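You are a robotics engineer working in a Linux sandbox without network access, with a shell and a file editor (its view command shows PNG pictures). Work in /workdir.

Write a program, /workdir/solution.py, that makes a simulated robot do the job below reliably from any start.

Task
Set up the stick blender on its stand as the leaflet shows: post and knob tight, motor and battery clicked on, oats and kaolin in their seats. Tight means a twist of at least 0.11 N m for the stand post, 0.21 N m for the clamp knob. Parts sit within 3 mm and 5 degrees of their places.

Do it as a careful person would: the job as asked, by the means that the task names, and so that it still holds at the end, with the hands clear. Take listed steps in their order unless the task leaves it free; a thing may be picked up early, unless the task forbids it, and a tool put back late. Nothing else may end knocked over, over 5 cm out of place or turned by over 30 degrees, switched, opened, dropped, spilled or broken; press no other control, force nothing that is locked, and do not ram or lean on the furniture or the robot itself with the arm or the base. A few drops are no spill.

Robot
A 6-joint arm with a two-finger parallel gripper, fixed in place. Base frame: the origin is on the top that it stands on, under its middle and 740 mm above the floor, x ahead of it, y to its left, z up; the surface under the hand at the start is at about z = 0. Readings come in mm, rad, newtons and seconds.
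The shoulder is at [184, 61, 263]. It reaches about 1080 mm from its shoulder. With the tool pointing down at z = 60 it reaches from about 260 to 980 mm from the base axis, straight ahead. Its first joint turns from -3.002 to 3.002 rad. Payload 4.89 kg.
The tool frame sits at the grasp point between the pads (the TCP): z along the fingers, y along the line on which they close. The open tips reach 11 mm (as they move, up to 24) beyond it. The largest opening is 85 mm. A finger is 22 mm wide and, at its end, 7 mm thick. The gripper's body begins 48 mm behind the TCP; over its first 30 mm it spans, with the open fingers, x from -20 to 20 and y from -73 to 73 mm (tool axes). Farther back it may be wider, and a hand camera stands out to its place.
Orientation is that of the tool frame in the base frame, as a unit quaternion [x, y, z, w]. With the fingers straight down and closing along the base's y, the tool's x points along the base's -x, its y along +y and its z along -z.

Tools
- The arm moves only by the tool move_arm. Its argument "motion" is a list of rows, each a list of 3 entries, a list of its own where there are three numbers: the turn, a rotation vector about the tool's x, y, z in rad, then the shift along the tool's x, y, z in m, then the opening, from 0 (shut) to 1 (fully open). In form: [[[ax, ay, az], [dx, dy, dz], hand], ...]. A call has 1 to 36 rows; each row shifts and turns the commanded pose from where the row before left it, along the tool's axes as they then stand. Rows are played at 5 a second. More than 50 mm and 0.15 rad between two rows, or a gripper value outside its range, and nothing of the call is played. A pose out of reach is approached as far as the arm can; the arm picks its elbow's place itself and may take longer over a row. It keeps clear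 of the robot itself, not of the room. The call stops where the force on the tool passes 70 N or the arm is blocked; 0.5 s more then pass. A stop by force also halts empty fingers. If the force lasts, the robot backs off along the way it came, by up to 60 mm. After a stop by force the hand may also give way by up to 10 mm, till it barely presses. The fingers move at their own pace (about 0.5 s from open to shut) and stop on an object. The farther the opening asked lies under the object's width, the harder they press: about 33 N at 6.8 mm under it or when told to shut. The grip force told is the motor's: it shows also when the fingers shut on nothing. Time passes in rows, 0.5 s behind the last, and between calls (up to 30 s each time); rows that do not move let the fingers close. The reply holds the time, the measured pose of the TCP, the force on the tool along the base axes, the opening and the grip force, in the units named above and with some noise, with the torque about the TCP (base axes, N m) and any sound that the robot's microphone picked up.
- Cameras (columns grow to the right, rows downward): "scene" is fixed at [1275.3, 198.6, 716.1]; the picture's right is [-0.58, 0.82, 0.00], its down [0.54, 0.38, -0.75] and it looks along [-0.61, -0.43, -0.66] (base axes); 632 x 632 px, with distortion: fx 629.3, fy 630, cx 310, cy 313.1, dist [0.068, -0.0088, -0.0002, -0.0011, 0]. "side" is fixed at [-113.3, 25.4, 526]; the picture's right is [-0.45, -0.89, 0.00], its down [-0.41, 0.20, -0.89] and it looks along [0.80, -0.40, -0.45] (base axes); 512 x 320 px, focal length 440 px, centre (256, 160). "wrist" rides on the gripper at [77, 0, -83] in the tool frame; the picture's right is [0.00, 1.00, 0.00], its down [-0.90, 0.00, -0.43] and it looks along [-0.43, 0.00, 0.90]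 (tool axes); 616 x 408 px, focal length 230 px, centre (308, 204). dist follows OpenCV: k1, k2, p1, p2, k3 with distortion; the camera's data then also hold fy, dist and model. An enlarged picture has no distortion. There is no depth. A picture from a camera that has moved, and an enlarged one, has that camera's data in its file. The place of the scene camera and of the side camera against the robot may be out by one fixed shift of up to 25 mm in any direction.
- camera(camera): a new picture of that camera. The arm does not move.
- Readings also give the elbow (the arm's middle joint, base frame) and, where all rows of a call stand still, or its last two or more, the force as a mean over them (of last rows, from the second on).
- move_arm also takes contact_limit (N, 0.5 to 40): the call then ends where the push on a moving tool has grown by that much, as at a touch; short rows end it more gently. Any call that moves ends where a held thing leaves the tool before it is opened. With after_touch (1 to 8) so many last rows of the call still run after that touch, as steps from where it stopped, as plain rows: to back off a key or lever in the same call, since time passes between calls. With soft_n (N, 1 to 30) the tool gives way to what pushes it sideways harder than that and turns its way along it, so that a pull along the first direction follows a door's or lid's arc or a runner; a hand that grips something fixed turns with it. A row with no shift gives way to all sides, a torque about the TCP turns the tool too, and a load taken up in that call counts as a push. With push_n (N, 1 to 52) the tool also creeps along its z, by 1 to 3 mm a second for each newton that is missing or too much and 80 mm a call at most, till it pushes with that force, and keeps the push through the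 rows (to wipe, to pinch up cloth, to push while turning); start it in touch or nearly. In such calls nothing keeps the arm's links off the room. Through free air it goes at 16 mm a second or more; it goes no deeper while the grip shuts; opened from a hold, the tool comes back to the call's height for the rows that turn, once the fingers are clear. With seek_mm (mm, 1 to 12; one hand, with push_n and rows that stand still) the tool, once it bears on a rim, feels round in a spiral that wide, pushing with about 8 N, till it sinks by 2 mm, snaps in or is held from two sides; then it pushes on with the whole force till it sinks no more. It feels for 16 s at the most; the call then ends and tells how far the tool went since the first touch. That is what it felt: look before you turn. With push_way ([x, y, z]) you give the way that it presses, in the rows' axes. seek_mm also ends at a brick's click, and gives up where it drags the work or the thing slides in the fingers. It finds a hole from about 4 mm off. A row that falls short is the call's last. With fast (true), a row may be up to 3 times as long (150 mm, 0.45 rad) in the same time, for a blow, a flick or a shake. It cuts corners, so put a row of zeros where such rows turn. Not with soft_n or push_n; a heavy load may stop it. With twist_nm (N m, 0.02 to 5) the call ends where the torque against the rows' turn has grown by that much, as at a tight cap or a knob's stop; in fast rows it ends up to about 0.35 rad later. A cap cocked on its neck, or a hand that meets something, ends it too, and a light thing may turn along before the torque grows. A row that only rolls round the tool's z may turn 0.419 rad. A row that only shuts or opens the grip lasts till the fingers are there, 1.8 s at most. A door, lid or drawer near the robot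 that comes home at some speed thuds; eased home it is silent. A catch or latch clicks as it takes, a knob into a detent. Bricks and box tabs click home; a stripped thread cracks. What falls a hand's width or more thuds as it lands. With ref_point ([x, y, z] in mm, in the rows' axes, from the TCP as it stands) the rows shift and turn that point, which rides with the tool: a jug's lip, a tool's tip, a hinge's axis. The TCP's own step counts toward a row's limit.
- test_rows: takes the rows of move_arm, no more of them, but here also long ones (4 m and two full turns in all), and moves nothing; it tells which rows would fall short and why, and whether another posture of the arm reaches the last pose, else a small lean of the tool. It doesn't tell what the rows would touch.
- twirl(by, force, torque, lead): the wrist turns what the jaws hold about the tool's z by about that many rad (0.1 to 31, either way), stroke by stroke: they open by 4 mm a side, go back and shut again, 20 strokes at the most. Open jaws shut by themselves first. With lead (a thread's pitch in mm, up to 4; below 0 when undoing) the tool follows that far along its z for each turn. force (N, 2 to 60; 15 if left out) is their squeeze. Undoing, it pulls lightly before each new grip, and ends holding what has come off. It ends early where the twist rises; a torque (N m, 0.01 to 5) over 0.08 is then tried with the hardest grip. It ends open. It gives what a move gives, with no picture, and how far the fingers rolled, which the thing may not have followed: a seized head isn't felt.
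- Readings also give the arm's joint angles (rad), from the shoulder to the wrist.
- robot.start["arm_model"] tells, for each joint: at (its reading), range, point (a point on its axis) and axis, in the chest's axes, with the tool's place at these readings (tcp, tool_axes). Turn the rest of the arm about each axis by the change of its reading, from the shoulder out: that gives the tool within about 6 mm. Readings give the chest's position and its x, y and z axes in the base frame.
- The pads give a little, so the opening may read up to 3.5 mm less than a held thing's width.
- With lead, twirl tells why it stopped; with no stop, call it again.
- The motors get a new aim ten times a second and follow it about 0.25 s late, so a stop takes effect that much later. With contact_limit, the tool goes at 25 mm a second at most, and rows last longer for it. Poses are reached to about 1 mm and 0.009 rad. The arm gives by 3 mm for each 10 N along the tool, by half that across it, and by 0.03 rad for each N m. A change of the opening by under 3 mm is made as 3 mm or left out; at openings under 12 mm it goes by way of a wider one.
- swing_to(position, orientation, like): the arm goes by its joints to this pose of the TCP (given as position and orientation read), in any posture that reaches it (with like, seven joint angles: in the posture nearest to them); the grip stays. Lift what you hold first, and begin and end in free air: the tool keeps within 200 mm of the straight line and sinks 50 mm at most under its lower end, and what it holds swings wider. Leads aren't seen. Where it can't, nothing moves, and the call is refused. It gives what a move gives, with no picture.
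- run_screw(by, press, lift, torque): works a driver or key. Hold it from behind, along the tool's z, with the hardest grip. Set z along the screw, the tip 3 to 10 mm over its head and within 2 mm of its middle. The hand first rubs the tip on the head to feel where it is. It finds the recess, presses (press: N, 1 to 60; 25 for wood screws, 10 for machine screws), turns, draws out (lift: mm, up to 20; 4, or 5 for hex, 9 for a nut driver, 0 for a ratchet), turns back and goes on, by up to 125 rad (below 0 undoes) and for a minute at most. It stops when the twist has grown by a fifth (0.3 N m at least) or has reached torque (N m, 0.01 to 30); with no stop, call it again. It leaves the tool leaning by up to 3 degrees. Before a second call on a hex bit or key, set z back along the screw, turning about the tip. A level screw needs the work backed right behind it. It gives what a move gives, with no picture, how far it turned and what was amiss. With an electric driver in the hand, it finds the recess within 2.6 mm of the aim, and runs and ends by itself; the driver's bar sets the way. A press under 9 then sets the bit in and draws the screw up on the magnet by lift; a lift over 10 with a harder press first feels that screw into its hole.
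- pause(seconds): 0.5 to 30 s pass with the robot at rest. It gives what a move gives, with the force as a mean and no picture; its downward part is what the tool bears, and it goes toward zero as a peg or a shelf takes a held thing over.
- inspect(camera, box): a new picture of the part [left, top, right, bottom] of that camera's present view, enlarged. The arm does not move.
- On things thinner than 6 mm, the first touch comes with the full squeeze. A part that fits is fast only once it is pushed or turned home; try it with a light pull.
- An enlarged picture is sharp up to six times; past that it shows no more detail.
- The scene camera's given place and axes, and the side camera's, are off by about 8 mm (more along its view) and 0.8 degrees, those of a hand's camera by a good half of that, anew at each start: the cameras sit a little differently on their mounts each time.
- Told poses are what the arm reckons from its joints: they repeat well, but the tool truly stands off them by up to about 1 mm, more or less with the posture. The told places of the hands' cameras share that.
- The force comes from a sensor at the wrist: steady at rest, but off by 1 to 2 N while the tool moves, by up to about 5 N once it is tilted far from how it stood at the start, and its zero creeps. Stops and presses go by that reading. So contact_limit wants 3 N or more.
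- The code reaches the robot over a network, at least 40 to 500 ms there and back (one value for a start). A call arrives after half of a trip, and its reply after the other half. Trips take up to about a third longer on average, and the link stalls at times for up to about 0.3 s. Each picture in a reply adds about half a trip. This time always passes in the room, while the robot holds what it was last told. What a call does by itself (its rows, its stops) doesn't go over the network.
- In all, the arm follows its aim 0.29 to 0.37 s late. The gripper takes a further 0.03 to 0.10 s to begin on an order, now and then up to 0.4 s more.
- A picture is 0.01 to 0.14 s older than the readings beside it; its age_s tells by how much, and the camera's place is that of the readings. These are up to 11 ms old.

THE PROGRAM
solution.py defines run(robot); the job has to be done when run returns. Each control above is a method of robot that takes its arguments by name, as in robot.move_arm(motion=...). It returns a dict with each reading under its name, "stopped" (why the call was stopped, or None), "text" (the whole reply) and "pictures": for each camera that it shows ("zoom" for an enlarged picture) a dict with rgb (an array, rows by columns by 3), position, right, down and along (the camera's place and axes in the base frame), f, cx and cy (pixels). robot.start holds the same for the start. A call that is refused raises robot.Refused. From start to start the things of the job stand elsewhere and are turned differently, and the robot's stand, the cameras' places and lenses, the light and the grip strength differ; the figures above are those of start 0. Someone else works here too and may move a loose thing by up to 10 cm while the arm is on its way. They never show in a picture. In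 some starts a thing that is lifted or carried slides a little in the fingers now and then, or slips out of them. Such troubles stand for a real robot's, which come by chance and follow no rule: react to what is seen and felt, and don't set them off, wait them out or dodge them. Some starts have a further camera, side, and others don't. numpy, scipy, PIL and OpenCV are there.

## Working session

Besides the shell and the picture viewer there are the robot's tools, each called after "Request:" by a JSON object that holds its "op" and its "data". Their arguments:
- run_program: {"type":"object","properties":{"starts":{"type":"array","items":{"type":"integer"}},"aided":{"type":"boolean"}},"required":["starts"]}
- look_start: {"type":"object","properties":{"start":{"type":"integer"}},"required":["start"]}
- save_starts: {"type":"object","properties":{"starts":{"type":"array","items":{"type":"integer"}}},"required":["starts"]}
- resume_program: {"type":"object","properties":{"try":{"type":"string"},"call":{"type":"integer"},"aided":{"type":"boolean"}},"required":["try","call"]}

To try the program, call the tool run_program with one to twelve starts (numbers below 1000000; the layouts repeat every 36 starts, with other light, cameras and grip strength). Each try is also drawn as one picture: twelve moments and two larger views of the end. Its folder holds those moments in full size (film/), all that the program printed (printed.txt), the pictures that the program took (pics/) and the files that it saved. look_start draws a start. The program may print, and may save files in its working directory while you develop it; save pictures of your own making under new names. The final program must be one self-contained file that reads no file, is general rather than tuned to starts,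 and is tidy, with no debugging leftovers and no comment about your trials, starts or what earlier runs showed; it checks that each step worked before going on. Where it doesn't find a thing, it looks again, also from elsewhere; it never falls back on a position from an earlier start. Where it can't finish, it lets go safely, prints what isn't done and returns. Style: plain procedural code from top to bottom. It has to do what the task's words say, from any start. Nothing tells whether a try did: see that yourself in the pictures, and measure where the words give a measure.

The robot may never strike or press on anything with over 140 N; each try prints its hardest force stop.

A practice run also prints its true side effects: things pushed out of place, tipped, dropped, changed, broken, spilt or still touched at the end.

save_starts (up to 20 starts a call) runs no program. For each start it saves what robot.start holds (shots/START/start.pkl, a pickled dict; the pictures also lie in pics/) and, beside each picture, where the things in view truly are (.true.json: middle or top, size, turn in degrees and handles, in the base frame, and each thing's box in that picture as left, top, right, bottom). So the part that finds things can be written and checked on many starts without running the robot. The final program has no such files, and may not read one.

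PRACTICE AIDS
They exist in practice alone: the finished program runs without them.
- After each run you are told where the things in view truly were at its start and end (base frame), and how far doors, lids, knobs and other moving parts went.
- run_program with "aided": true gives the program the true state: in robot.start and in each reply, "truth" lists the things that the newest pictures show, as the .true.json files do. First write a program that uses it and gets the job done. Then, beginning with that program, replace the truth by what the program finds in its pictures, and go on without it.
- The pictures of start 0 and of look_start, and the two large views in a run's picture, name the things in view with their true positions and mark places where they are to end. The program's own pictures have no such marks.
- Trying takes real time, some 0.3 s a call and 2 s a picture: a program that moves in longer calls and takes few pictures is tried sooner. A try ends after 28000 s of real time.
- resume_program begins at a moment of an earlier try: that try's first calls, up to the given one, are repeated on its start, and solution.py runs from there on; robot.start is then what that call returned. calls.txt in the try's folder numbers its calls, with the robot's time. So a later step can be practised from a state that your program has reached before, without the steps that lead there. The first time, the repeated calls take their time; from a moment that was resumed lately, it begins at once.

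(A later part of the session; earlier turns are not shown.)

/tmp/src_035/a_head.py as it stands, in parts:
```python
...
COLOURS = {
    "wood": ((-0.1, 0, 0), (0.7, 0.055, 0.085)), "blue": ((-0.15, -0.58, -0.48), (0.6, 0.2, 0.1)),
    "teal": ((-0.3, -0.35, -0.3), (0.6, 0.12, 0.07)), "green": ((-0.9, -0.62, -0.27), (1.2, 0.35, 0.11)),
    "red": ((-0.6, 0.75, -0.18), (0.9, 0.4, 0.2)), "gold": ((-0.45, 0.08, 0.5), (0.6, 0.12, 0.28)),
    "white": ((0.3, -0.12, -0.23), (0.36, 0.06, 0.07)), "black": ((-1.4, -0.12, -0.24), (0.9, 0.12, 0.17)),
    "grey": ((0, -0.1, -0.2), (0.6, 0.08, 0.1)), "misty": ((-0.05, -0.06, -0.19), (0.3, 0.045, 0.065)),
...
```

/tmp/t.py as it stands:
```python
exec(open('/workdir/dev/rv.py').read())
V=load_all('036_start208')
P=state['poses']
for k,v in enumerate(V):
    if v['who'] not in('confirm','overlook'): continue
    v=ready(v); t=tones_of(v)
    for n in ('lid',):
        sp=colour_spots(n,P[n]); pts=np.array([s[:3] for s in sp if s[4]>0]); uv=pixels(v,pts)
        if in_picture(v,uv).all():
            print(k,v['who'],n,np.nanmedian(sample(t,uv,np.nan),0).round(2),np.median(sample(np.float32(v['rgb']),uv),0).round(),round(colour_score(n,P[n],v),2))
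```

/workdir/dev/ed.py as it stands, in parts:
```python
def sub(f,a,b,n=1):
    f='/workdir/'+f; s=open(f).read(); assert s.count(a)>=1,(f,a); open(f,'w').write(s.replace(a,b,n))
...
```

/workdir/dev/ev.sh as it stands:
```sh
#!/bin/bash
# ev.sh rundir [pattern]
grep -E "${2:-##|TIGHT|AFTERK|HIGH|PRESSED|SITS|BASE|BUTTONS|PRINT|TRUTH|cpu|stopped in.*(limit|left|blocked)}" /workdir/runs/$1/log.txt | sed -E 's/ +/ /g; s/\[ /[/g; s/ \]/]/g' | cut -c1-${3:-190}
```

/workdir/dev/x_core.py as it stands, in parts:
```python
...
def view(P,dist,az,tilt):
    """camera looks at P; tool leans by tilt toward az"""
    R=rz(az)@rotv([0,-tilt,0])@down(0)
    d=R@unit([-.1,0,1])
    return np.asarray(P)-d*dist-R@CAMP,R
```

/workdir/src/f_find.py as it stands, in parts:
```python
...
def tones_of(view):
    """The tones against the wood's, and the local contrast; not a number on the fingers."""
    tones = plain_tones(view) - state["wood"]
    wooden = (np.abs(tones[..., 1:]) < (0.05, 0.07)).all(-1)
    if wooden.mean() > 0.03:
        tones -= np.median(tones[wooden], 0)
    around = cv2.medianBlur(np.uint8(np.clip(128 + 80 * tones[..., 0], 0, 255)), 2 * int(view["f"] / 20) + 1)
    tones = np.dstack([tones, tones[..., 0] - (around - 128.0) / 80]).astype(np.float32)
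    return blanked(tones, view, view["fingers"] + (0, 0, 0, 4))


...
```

```bash
cd /workdir; cat > /tmp/e1.py <<'EOF'
exec(open('/workdir/dev/ed.py').read())
sub('src/f_find.py','''        tones -= np.median(tones[wooden], 0)
''','''        tones -= np.median(tones[wooden], 0)
    # A blue that is too bright for the camera looks paler than it is.
    tones[(view["rgb"][..., 2] > 250) & (tones[..., 1] < -0.3)] = COLOURS["blue"][0]
''')
EOF
python3 /tmp/e1.py; dev/build.sh z_dev.py; python3 /tmp/t.py 2>&1 | grep -v -i Warn | grep lid
```

```text
0 overlook lid [nan nan nan nan] [ 92. 114. 120.] 0.0
1 overlook lid [-0.15 -0.58 -0.48 -0.  ] [133. 221. 254.] 1.0
2 overlook lid [-0.15 -0.58 -0.48 -0.  ] [152. 249. 254.] 0.99
3 overlook lid [-0.15 -0.58 -0.48 -0.  ] [189. 255. 255.] 0.88
4 overlook lid [-0.15 -0.58 -0.48 -0.  ] [191. 253. 254.] 0.45
5 overlook lid [-0.15 -0.58 -0.48 -0.  ] [178. 254. 255.] 0.95
6 overlook lid [-0.15 -0.58 -0.48 -0.  ] [147. 237. 255.] 1.0
7 overlook lid [-0.15 -0.58 -0.48 -0.  ] [176. 254. 254.] 1.0
8 overlook lid [-0.15 -0.58 -0.48 -0.  ] [185. 254. 253.] 0.62
9 overlook lid [-0.15 -0.58 -0.48 -0.  ] [194. 254. 254.] 0.7
10 overlook lid [nan nan nan nan] [130. 128. 121.] 0.0
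11 overlook lid [-0.15 -0.58 -0.48 -0.02] [132. 220. 254.] 1.0
12 overlook lid [-0.15 -0.58 -0.48 -0.01] [148. 238. 253.] 1.0
13 overlook lid [-0.15 -0.58 -0.48 -0.07] [158. 246. 254.] 1.0
14 overlook lid [-0.15 -0.58 -0.48 -0.01] [185. 254. 255.] 0.9
15 overlook lid [-0.15 -0.58 -0.48 -0.03] [177. 254. 254.] 0.89
27 confirm lid [-0.15 -0.58 -0.48 -0.  ] [156. 247. 254.] 1.0
47 confirm lid [-0.15 -0.58 -0.48 -0.  ] [136. 224. 254.] 1.0
49 confirm lid [-0.15 -0.58 -0.48 -0.  ] [140. 234. 254.] 1.0
```

Request:
{"op": "run_program", "data": {"starts": [208,219,220,221,222,223,224,225], "aided": true}}

```text
start 208: the program ran to its end; ended at 1336 s after 541 calls; force stops 0; side effects: none; picture: runs/037_start208/film.png
truly, at the start (base frame, mm): blender stand base middle [655.0, -287.0, 15.0], turned -84.0 degrees; blending jug middle [880.0, -348.0, 60.0], turned 7.0 degrees; stand blender shaft middle [876.0, -182.0, 90.0], turned -158.0 degrees; splash lid middle [405.0, -339.0, 17.0], turned -175.0 degrees; holder arm middle [398.0, -99.0, 7.0], turned 129.0 degrees; oats dose jar middle [329.0, -500.0, 28.0], turned 26.0 degrees; kaolin dose jar middle [215.0, -273.0, 28.0], turned 157.0 degrees; stand post middle [276.0, -64.0, 13.0], turned 90.0 degrees; clamp knob middle [595.0, -89.0, 11.0], turned 29.0 degrees; blender motor middle [818.0, -66.0, 23.0], turned 80.0 degrees; battery pack middle [511.0, -186.0, 22.0], turned 20.0 degrees; letter a block middle [205.0, -133.0, 12.0], turned 180.0 degrees
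truly, at the end (base frame, mm): blender stand base middle [655.0, -287.0, 15.0], turned -84.0 degrees; blending jug middle [623.0, -228.0, 76.0], turned -84.0 degrees; stand blender shaft middle [624.0, -232.0, 110.0], turned 178.0 degrees; splash lid middle [624.0, -233.0, 147.0], turned -154.0 degrees; holder arm middle [660.0, -228.0, 171.0], turned -85.0 degrees; oats dose jar middle [627.0, -371.0, 44.0], turned -148.0 degrees; kaolin dose jar middle [708.0, -362.0, 44.0], turned 177.0 degrees; stand post middle [708.0, -223.0, 104.0], turned 28.0 degrees; clamp knob middle [708.0, -223.0, 189.0], turned 21.0 degrees; blender motor middle [624.0, -232.0, 244.0], turned -85.0 degrees; battery pack middle [624.0, -232.0, 313.0], turned -34.0 degrees
truly, parts that move: light switch rocker turns from -7 (shut) to 7 (open) degrees: 7 at the start, 7 to 7 on the way, 7 at the end; door lever turns from 0 (shut) to 40 (open) degrees: -0 at the start, -0 to -0 on the way, -0 at the end
The blender is set up.

start 219: the program ran to its end; ended at 1545 s after 573 calls; force stops 0; side effects: none; picture: runs/037_start219/film.png
truly, at the start (base frame, mm): blender stand base middle [700.0, -349.0, 15.0], turned 174.0 degrees; blending jug middle [950.0, -357.0, 60.0], turned -142.0 degrees; stand blender shaft middle [916.0, -179.0, 90.0], turned 161.0 degrees; splash lid middle [474.0, -407.0, 17.0], turned 178.0 degrees; holder arm middle [464.0, -294.0, 7.0], turned 101.0 degrees; oats dose jar middle [357.0, -471.0, 28.0], turned 24.0 degrees; kaolin dose jar middle [319.0, -260.0, 28.0], turned -102.0 degrees; stand post middle [561.0, -203.0, 13.0], turned -169.0 degrees; clamp knob middle [791.0, -135.0, 11.0], turned 60.0 degrees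; blender motor middle [929.0, -56.0, 23.0], turned -3.0 degrees; battery pack middle [700.0, -159.0, 22.0], turned -91.0 degrees; blender stand leaflet middle [705.0, -592.0, 133.0], turned 180.0 degrees; letter n block middle [255.0, -248.0, 12.0], turned -90.0 degrees; letter l block middle [200.0, -248.0, 12.0], turned 0.0 degrees; letter a block middle [255.0, -183.0, 12.0], turned 180.0 degrees
truly, at the end (base frame, mm): blender stand base middle [700.0, -349.0, 15.0], turned 174.0 degrees; blending jug middle [766.0, -330.0, 76.0], turned 174.0 degrees; stand blender shaft middle [761.0, -331.0, 110.0], turned 140.0 degrees; splash lid middle [760.0, -331.0, 147.0], turned -158.0 degrees; holder arm middle [756.0, -367.0, 171.0], turned 173.0 degrees; oats dose jar middle [624.0, -305.0, 44.0], turned -178.0 degrees; kaolin dose jar middle [616.0, -386.0, 44.0], turned -108.0 degrees; stand post middle [751.0, -415.0, 104.0], turned -65.0 degrees; clamp knob middle [751.0, -415.0, 189.0], turned -6.0 degrees; blender motor middle [761.0, -331.0, 244.0], turned 173.0 degrees; battery pack middle [761.0, -331.0, 313.0], turned -94.0 degrees
The blender is set up.

start 220: the program ran to its end; ended at 1323 s after 505 calls; force stops 0; side effects: none; picture: runs/037_start220/film.png
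truly, at the start (base frame, mm): blender stand base middle [633.0, -282.0, 15.0], turned -93.0 degrees; blending jug middle [859.0, -326.0, 60.0], turned -164.0 degrees; stand blender shaft middle [807.0, -128.0, 90.0], turned -157.0 degrees; splash lid middle [417.0, -412.0, 17.0], turned -178.0 degrees; holder arm middle [454.0, -304.0, 7.0], turned 94.0 degrees; oats dose jar middle [280.0, -288.0, 28.0], turned 37.0 degrees; kaolin dose jar middle [452.0, -225.0, 28.0], turned 162.0 degrees; stand post middle [304.0, -464.0, 13.0], turned 145.0 degrees; clamp knob middle [523.0, -106.0, 11.0], turned -22.0 degrees; blender motor middle [947.0, -76.0, 23.0], turned -151.0 degrees; battery pack middle [385.0, 3.0, 22.0], turned -75.0 degrees; letter a block middle [205.0, -183.0, 12.0], turned 180.0 degrees; letter n block middle [205.0, -248.0, 12.0], turned -90.0 degrees
truly, at the end (base frame, mm): blender stand base middle [633.0, -282.0, 15.0], turned -93.0 degrees; blending jug middle [611.0, -218.0, 76.0], turned -93.0 degrees; stand blender shaft middle [611.0, -223.0, 110.0], turned -175.0 degrees; splash lid middle [612.0, -223.0, 147.0], turned -151.0 degrees; holder arm middle [648.0, -225.0, 171.0], turned -93.0 degrees; oats dose jar middle [593.0, -361.0, 44.0], turned 19.0 degrees; kaolin dose jar middle [675.0, -366.0, 44.0], turned 159.0 degrees; stand post middle [696.0, -228.0, 104.0], turned -113.0 degrees; clamp knob middle [696.0, -228.0, 189.0], turned -45.0 degrees; blender motor middle [611.0, -223.0, 244.0], turned -93.0 degrees; battery pack middle [611.0, -223.0, 313.0], turned -108.0 degrees
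truly, parts that move: light switch rocker turns from -7 (shut) to 7 (open) degrees: 7 at the start, 7 to 7 on the way, 7 at the end
The blender is set up.

start 221: the program ran to its end; ended at 1294 s after 504 calls; force stops 0; side effects: none; picture: runs/037_start221/film.png
truly, at the start (base frame, mm): blender stand base middle [733.0, -187.0, 15.0], turned 104.0 degrees; blending jug middle [968.0, -269.0, 60.0], turned -66.0 degrees; stand blender shaft middle [903.0, -53.0, 90.0], turned 157.0 degrees; splash lid middle [530.0, -363.0, 17.0], turned 180.0 degrees; holder arm middle [483.0, -76.0, 7.0], turned 61.0 degrees; oats dose jar middle [428.0, -365.0, 28.0], turned -98.0 degrees; kaolin dose jar middle [461.0, -229.0, 28.0], turned 163.0 degrees; stand post middle [712.0, -393.0, 13.0], turned -159.0 degrees; clamp knob middle [557.0, -266.0, 11.0], turned -149.0 degrees; blender motor middle [1018.0, -55.0, 23.0], turned -158.0 degrees; battery pack middle [369.0, -194.0, 22.0], turned -80.0 degrees; letter n block middle [305.0, -198.0, 12.0], turned -90.0 degrees; letter l block middle [250.0, -198.0, 12.0], turned 0.0 degrees; lock wedge middle [195.0, -243.0, 11.0], turned 180.0 degrees; letter a block middle [305.0, -133.0, 12.0], turned 180.0 degrees; letter t block middle [250.0, -133.0, 12.0], turned 180.0 degrees
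truly, at the end (base frame, mm): blender stand base middle [732.0, -187.0, 15.0], turned 104.0 degrees; blending jug middle [771.0, -242.0, 76.0], turned 104.0 degrees; stand blender shaft middle [769.0, -237.0, 110.0], turned 141.0 degrees; splash lid middle [770.0, -237.0, 147.0], turned -166.0 degrees; holder arm middle [734.0, -246.0, 171.0], turned 104.0 degrees; oats dose jar middle [748.0, -100.0, 44.0], turned -100.0 degrees; kaolin dose jar middle [668.0, -119.0, 44.0], turned -169.0 degrees; stand post middle [687.0, -257.0, 104.0], turned -77.0 degrees; clamp knob middle [687.0, -257.0, 189.0], turned -120.0 degrees; blender motor middle [769.0, -237.0, 244.0], turned 103.0 degrees; battery pack middle [769.0, -237.0, 313.0], turned -127.0 degrees
truly, parts that move: light switch rocker turns from -7 (shut) to 7 (open) degrees: 7 at the start, 7 to 7 on the way, 7 at the end
The blender is set up.

start 222: the program ran to its end; ended at 1285 s after 502 calls; force stops 0; side effects: none; picture: runs/037_start222/film.png
truly, at the start (base frame, mm): blender stand base middle [788.0, -305.0, 15.0], turned 92.0 degrees; blending jug middle [1023.0, -336.0, 60.0], turned -152.0 degrees; stand blender shaft middle [1017.0, -136.0, 90.0], turned 161.0 degrees; splash lid middle [619.0, -370.0, 17.0], turned 175.0 degrees; holder arm middle [603.0, -53.0, 7.0], turned 118.0 degrees; oats dose jar middle [470.0, -411.0, 28.0], turned -157.0 degrees; kaolin dose jar middle [590.0, -158.0, 28.0], turned -50.0 degrees; stand post middle [852.0, -27.0, 13.0], turned 29.0 degrees; clamp knob middle [718.0, -66.0, 11.0], turned -143.0 degrees; blender motor middle [891.0, -122.0, 23.0], turned 18.0 degrees; battery pack middle [457.0, -79.0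, 22.0], turned -46.0 degrees; letter a block middle [355.0, -133.0, 12.0], turned 180.0 degrees; letter n block middle [355.0, -198.0, 12.0], turned -90.0 degrees; letter t block middle [300.0, -133.0, 12.0], turned 180.0 degrees; letter l block middle [300.0, -198.0, 12.0], turned 0.0 degrees
truly, at the end (base frame, mm): blender stand base middle [788.0, -305.0, 15.0], turned 92.0 degrees; blending jug middle [815.0, -368.0, 76.0], turned 92.0 degrees; stand blender shaft middle [815.0, -363.0, 110.0], turned 148.0 degrees; splash lid middle [816.0, -362.0, 147.0], turned -168.0 degrees; holder arm middle [778.0, -363.0, 171.0], turned 91.0 degrees; oats dose jar middle [822.0, -224.0, 44.0], turned 159.0 degrees; kaolin dose jar middle [739.0, -227.0, 44.0], turned -49.0 degrees; stand post middle [729.0, -364.0, 104.0], turned 2.0 degrees; clamp knob middle [729.0, -364.0, 189.0], turned -173.0 degrees; blender motor middle [815.0, -363.0, 244.0], turned 91.0 degrees; battery pack middle [815.0, -363.0, 313.0], turned -165.0 degrees
The blender is set up.

start 223: the program ran to its end; ended at 1345 s after 533 calls; force stops 0; side effects: none; picture: runs/037_start223/film.png
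truly, at the start (base frame, mm): blender stand base middle [811.0, -332.0, 15.0], turned -177.0 degrees; blending jug middle [1064.0, -353.0, 60.0], turned -33.0 degrees; stand blender shaft middle [954.0, -144.0, 90.0], turned 179.0 degrees; splash lid middle [580.0, -413.0, 17.0], turned 180.0 degrees; holder arm middle [608.0, -267.0, 7.0], turned 179.0 degrees; oats dose jar middle [458.0, -491.0, 28.0], turned -107.0 degrees; kaolin dose jar middle [485.0, -224.0, 28.0], turned 17.0 degrees; stand post middle [701.0, -129.0, 13.0], turned 26.0 degrees; clamp knob middle [649.0, -637.0, 11.0], turned 79.0 degrees; blender motor middle [767.0, -156.0, 23.0], turned 34.0 degrees; battery pack middle [497.0, -141.0, 22.0], turned -57.0 degrees; soap stamp leaflet middle [185.0, -517.0, 133.0], turned 180.0 degrees; lock wedge middle [245.0, -293.0, 11.0], turned 180.0 degrees; letter l block middle [300.0, -248.0, 12.0], turned 0.0 degrees; stamp holder middle [185.0, -218.0, 18.0], turned 180.0 degrees; letter n block middle [355.0, -248.0, 12.0], turned -90.0 degrees
truly, at the end (base frame, mm): blender stand base middle [811.0, -333.0, 15.0], turned -177.0 degrees; blending jug middle [872.0, -305.0, 76.0], turned -177.0 degrees; stand blender shaft middle [866.0, -305.0, 110.0], turned 168.0 degrees; splash lid middle [867.0, -304.0, 147.0], turned -161.0 degrees; holder arm middle [869.0, -342.0, 171.0], turned -177.0 degrees; oats dose jar middle [728.0, -301.0, 44.0], turned 15.0 degrees; kaolin dose jar middle [732.0, -383.0, 44.0], turned -11.0 degrees; stand post middle [871.0, -390.0, 104.0], turned -102.0 degrees; clamp knob middle [871.0, -390.0, 189.0], turned 86.0 degrees; blender motor middle [866.0, -305.0, 244.0], turned -177.0 degrees; battery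 pack middle [866.0, -305.0, 313.0], turned 5.0 degrees
truly, parts that move: light switch rocker turns from -7 (shut) to 7 (open) degrees: 7 at the start, 7 to 7 on the way, 7 at the end
The blender is set up.

start 224: the program ran to its end; ended at 1651 s after 739 calls; force stops 0; side effects: none; picture: runs/037_start224/film.png
truly, at the start (base frame, mm): blender stand base middle [747.0, -268.0, 15.0], turned 180.0 degrees; blending jug middle [992.0, -262.0, 60.0], turned -171.0 degrees; stand blender shaft middle [932.0, -88.0, 90.0], turned 176.0 degrees; splash lid middle [555.0, -363.0, 17.0], turned -177.0 degrees; holder arm middle [486.0, -90.0, 7.0], turned 85.0 degrees; oats dose jar middle [445.0, -471.0, 28.0], turned -125.0 degrees; kaolin dose jar middle [493.0, -254.0, 28.0], turned -74.0 degrees; stand post middle [802.0, -98.0, 13.0], turned 148.0 degrees; clamp knob middle [771.0, -387.0, 11.0], turned -2.0 degrees; blender motor middle [1052.0, -81.0, 23.0], turned -47.0 degrees; battery pack middle [659.0, -111.0, 22.0], turned 167.0 degrees; letter n block middle [305.0, -198.0, 12.0], turned -90.0 degrees; blender stand leaflet middle [764.0, -546.0, 133.0], turned -179.0 degrees; letter a block middle [305.0, -133.0, 12.0], turned 180.0 degrees; letter l block middle [250.0, -198.0, 12.0], turned 0.0 degrees; lock wedge middle [195.0, -243.0, 11.0], turned 180.0 degrees
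truly, at the end (base frame, mm): blender stand base middle [748.0, -268.0, 15.0], turned -180.0 degrees; blending jug middle [810.0, -243.0, 76.0], turned 180.0 degrees; stand blender shaft middle [1003.0, -51.0, 47.0], turned 163.0 degrees; splash lid middle [555.0, -363.0, 17.0], turned -177.0 degrees; holder arm middle [486.0, -90.0, 7.0], turned 85.0 degrees; oats dose jar middle [445.0, -471.0, 28.0], turned -125.0 degrees; kaolin dose jar middle [493.0, -254.0, 28.0], turned -74.0 degrees; stand post middle [805.0, -328.0, 104.0], turned -111.0 degrees; clamp knob middle [771.0, -387.0, 11.0], turned -2.0 degrees; blender motor middle [1060.0, -73.0, 23.0], turned 43.0 degrees; battery pack middle [659.0, -111.0, 22.0], turned 167.0 degrees
truly, parts that move: light switch rocker turns from -7 (shut) to 7 (open) degrees: 7 at the start, 7 to 7 on the way, 7 at the end
the post has left the fingers; trying again
the post has left the fingers; trying again
the shaft has left the fingers; trying again
the shaft is not to be found; trying again
the shaft is not to be found; trying again
the shaft is not to be found; trying again
the shaft is not to be found; trying again
the shaft is not to be found; trying again
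the shaft is not to be found; trying again
Stopped: the shaft could not be put on
Not done: shaft, lid, holder, knob, motor, battery, oats, kaolin

start 225: the program ran to its end; ended at 1253 s after 505 calls; force stops 0; side effects: none; picture: runs/037_start225/film.png
truly, at the start (base frame, mm): blender stand base middle [638.0, -251.0, 15.0], turned 4.0 degrees; blending jug middle [866.0, -323.0, 60.0], turned 71.0 degrees; stand blender shaft middle [856.0, -168.0, 90.0], turned -178.0 degrees; splash lid middle [430.0, -363.0, 17.0], turned 180.0 degrees; holder arm middle [405.0, -235.0, 7.0], turned 96.0 degrees; oats dose jar middle [325.0, -465.0, 28.0], turned -85.0 degrees; kaolin dose jar middle [345.0, -139.0, 28.0], turned 99.0 degrees; stand post middle [241.0, -313.0, 13.0], turned -74.0 degrees; clamp knob middle [491.0, -87.0, 11.0], turned -130.0 degrees; blender motor middle [731.0, -59.0, 23.0], turned 152.0 degrees; battery pack middle [598.0, -111.0, 22.0], turned 115.0 degrees
truly, at the end (base frame, mm): blender stand base middle [637.0, -250.0, 15.0], turned 4.0 degrees; blending jug middle [578.0, -281.0, 76.0], turned 3.0 degrees; stand blender shaft middle [582.0, -280.0, 110.0], turned 155.0 degrees; splash lid middle [582.0, -280.0, 147.0], turned -147.0 degrees; holder arm middle [579.0, -242.0, 171.0], turned 4.0 degrees; oats dose jar middle [721.0, -281.0, 44.0], turned -172.0 degrees; kaolin dose jar middle [715.0, -199.0, 44.0], turned -168.0 degrees; stand post middle [576.0, -194.0, 104.0], turned 109.0 degrees; clamp knob middle [576.0, -194.0, 189.0], turned -170.0 degrees; blender motor middle [582.0, -280.0, 244.0], turned 4.0 degrees; battery pack middle [582.0, -280.0, 313.0], turned 134.0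 degrees
truly, parts that move: light switch rocker turns from -7 (shut) to 7 (open) degrees: 7 at the start, 7 to 7 on the way, 7 at the end
The blender is set up.
```

View /workdir/runs/037_start224/film.png

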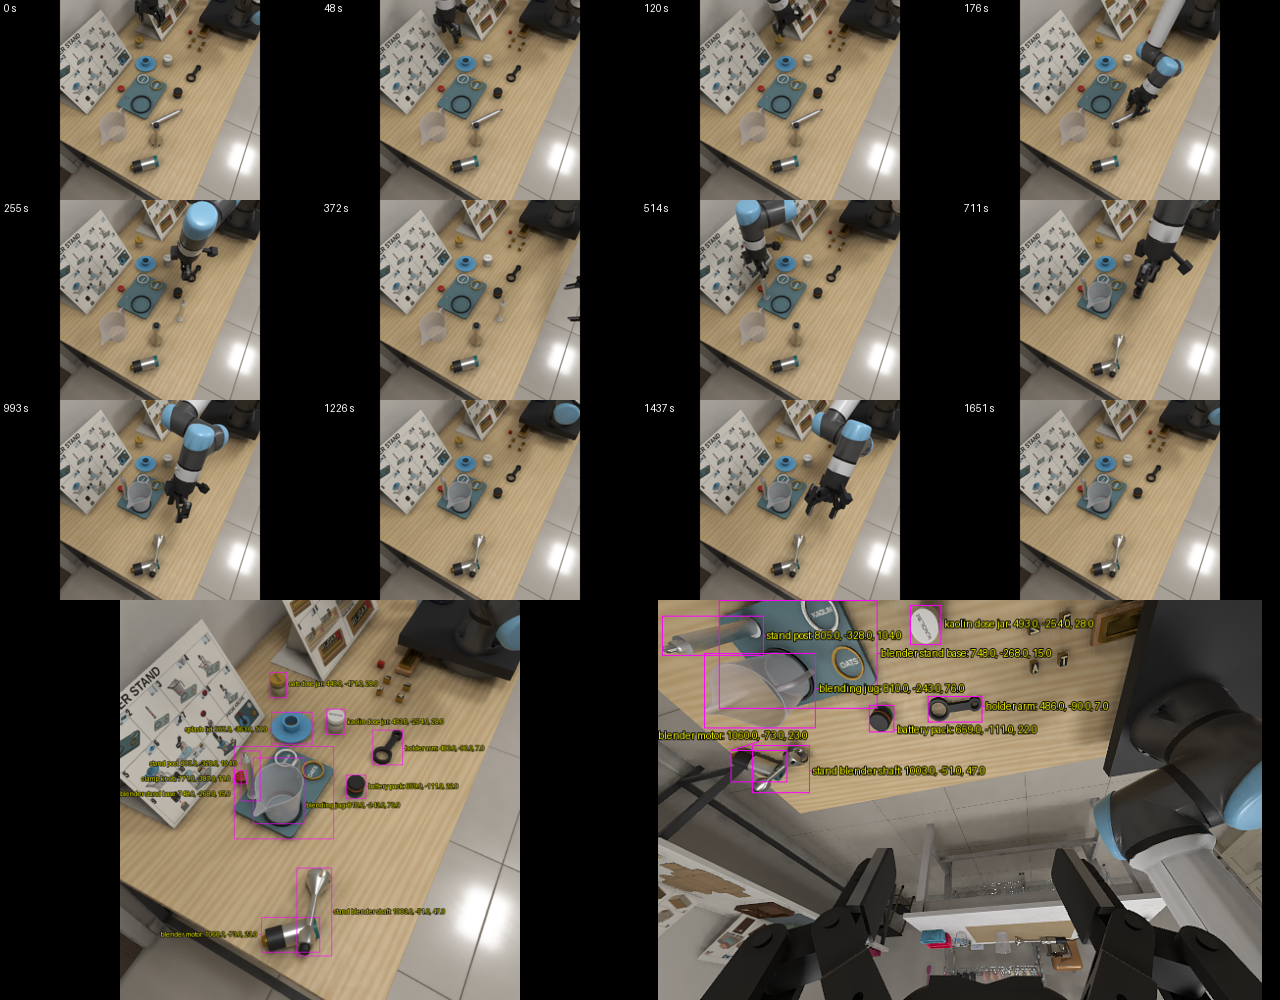

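```bash
cd /workdir; dev/ev.sh 037_start224 "##|PRINT|confirm|TRUTH" 230 | sed -n 12,70p
```

```text
 185.5 ## set_down
 235.7 PRINT the post has left the fingers; trying again
 235.7 ## recover post
 242.3 ## search_for post
 249.8 confirm post up sure 0.84 at [780.29 -40.47 84.] yaw 0 from [782.77 -40.58 84.] share/col 0.80 0.25
 255.5 confirm post up sure 0.18 at [676.12 -148.35 84.] yaw 0 from [669.77 -147.58 84.] share/col 0.23 0.05
 259.7 confirm post up sure -0.50 at [1086.5 -299.69 84.] yaw 0 from [1100.77 -313.58 84.] share/col 0.13 -0.15
 264.2 confirm post lying sure -1.38 at [1107.58 -210.33 13.27] yaw 91 from [1103.77 -283.58 13.27] share/col 0.29 -0.41
 275.3 confirm post up sure -0.59 at [935.88 -341.9 84.] yaw 0 from [948.77 -351.63 84.] share/col 0.15 -0.18
 278.6 confirm post up sure 0.17 at [1112.53 -272.31 84.] yaw 0 from [1100.77 -262.58 84.] share/col 0.15 0.05
 282.8 confirm post up sure 0.48 at [941.26 -430.41 84.] yaw 0 from [942.77 -420.58 84.] share/col 0.20 0.18
 285.8 confirm post lying sure -1.24 at [1107.54 -342.24 13.27] yaw 91 from [1100.77 -316.58 13.27] share/col 0.31 -0.37
 325.3 confirm post up sure 1.83 at [779.49 -40.34 84.] yaw 0 from [774. -43. 84.] share/col 0.82 0.55
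 354.4 PRINT the post has left the fingers; trying again
 354.4 ## recover post
 361.0 ## search_for post
 371.8 confirm post up sure 1.41 at [780.94 -42.08 84.] yaw 0 from [777.22 -45.14 84.] share/col 0.83 0.42
 425.7 TRUTH post [805. -328. 108. -111. 0.] -> [805. -328. 104. -40. 0.]
 519.0 ## do_step jug
 577.2 ## do_step shaft
 607.0 TRUTH motor [1052. -81. 23. -47. 90.] -> [1060. -73. 23. 43. 90.]
 610.3 PRINT the shaft has left the fingers; trying again
 610.3 ## recover shaft
 616.7 ## search_for shaft
 627.5 confirm shaft up sure 0.31 at [895.24 163.67 150.] yaw 0 from [880.32 149.18 150.] share/col 0.13 0.34
 631.3 confirm shaft up sure 0.29 at [731.4 137.62 150.] yaw 0 from [719.32 150.18 150.] share/col 0.12 0.17
 635.4 confirm shaft up sure 0.33 at [1127.43 150.8 150.] yaw 0 from [1126.32 149.18 150.] share/col 0.14 0.29
 635.4 confirm shaft up sure 0.61 at [1136.41 72.49 150.] yaw 0 from [1124.32 66.18 150.] share/col 0.26 0.47
 640.6 confirm shaft lying sure 0.59 at [738.21 158. 17.96] yaw -1 from [766.32 149.18 17.96] share/col 0.25 0.24
 654.6 confirm shaft up sure 0.36 at [1078.76 136.1 150.] yaw 0 from [1075.94 147.18 150.] share/col 0.15 0.11
 659.6 confirm shaft up sure -0.02 at [753.45 -420.84 150.] yaw 0 from [745.32 -426.82 150.] share/col 0.35 -0.01
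 663.6 confirm shaft up sure -0.09 at [580.61 -448.5 150.] yaw 0 from [590.32 -437.82 150.] share/col 0.33 0.25
 668.8 confirm shaft lying sure -0.43 at [966.15 136.6 17.96] yaw -179 from [910.32 149.18 17.96] share/col 0.25 -0.13
 668.8 confirm shaft up sure 0.26 at [931.17 163.63 150.] yaw 0 from [917.71 150.18 150.] share/col 0.11 0.42
 703.9 confirm shaft up sure -0.17 at [937.85 -42.54 150.] yaw 0 from [950. -55. 150.] share/col 0.23 -0.05
 714.5 confirm shaft up sure 0.46 at [1010.07 4.02 150.] yaw 0 from [1023. -3. 150.] share/col 0.29 0.14
 720.9 confirm shaft up sure -0.51 at [179.37 -170.33 150.] yaw 0 from [190. -159. 150.] share/col 0.14 0.44
 725.1 confirm shaft up sure 0.38 at [50.63 -308.79 150.] yaw 0 from [65. -308. 150.] share/col 0.16 0.16
 730.2 confirm shaft up sure -0.80 at [654.75 -76.37 150.] yaw 0 from [650. -67. 150.] share/col 0.20 -0.08
 734.8 confirm shaft up sure 0.49 at [622.53 -87.38 150.] yaw 0 from [627. -93. 150.] share/col 0.21 0.16
 738.6 confirm shaft lying sure 0.37 at [517.54 -90.78 17.96] yaw -179 from [406. -75. 17.96] share/col 0.29 0.39
 753.2 confirm shaft lying sure -0.16 at [1065.89 -38.15 17.96] yaw -165 from [1058. -31. 17.96] share/col 0.40 0.61
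 753.2 confirm shaft up sure 0.76 at [919.95 -62.79 150.] yaw 0 from [932.77 -72.26 150.] share/col 0.32 0.33
 795.0 confirm shaft up sure 0.35 at [1061.7 -26.11 150.] yaw 0 from [1062. -27. 150.] share/col 0.15 0.26
 798.8 confirm shaft up sure -0.84 at [1015.23 -33.64 150.] yaw 0 from [1003. -35. 150.] share/col 0.17 0.11
 804.9 confirm shaft up sure 0.26 at [554.13 -609.2 150.] yaw 0 from [558. -595. 150.] share/col 0.11 0.26
 810.7 confirm shaft up sure -0.53 at [-6.16 -245.53 150.] yaw 0 from [-6. -239. 150.] share/col 0.20 -0.16
 810.7 confirm shaft up sure 0.51 at [-105.56 -331.93 150.] yaw 0 from [-92. -325. 150.] share/col 0.21 0.36
 819.6 confirm shaft lying sure 0.15 at [947.4 -62.34 17.96] yaw 15 from [1050. -27. 17.96] share/col 0.34 0.50
 819.6 confirm shaft up sure -0.01 at [972.17 -109.35 150.] yaw 0 from [984.77 -122.26 150.] share/col 0.27 -0.00
 834.6 confirm shaft lying sure 0.44 at [521.29 -93.74 17.96] yaw 177 from [386. -79. 17.96] share/col 0.32 0.40
 834.6 confirm shaft up sure 0.33 at [531.62 -152.14 150.] yaw 0 from [517.34 -154.53 150.] share/col 0.30 0.10
 834.6 PRINT the shaft is not to be found; trying again
 834.6 ## recover shaft
 848.8 ## search_for shaft
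 886.0 confirm shaft up sure 0.42 at [-85.84 -325.04 150.] yaw 0 from [-74. -311. 150.] share/col 0.18 0.30
 886.0 confirm shaft up sure 0.49 at [-48.57 -279.89 150.] yaw 0 from [-40. -295. 150.] share/col 0.21 0.27
 894.7 confirm shaft up sure 0.49 at [929.12 -77.32 150.] yaw 0 from [926. -75. 150.] share/col 0.21 0.31
 894.7 confirm shaft up sure 0.52 at [986.14 -155.49 150.] yaw 0 from [981. -155. 150.] share/col 0.22 0.66
```

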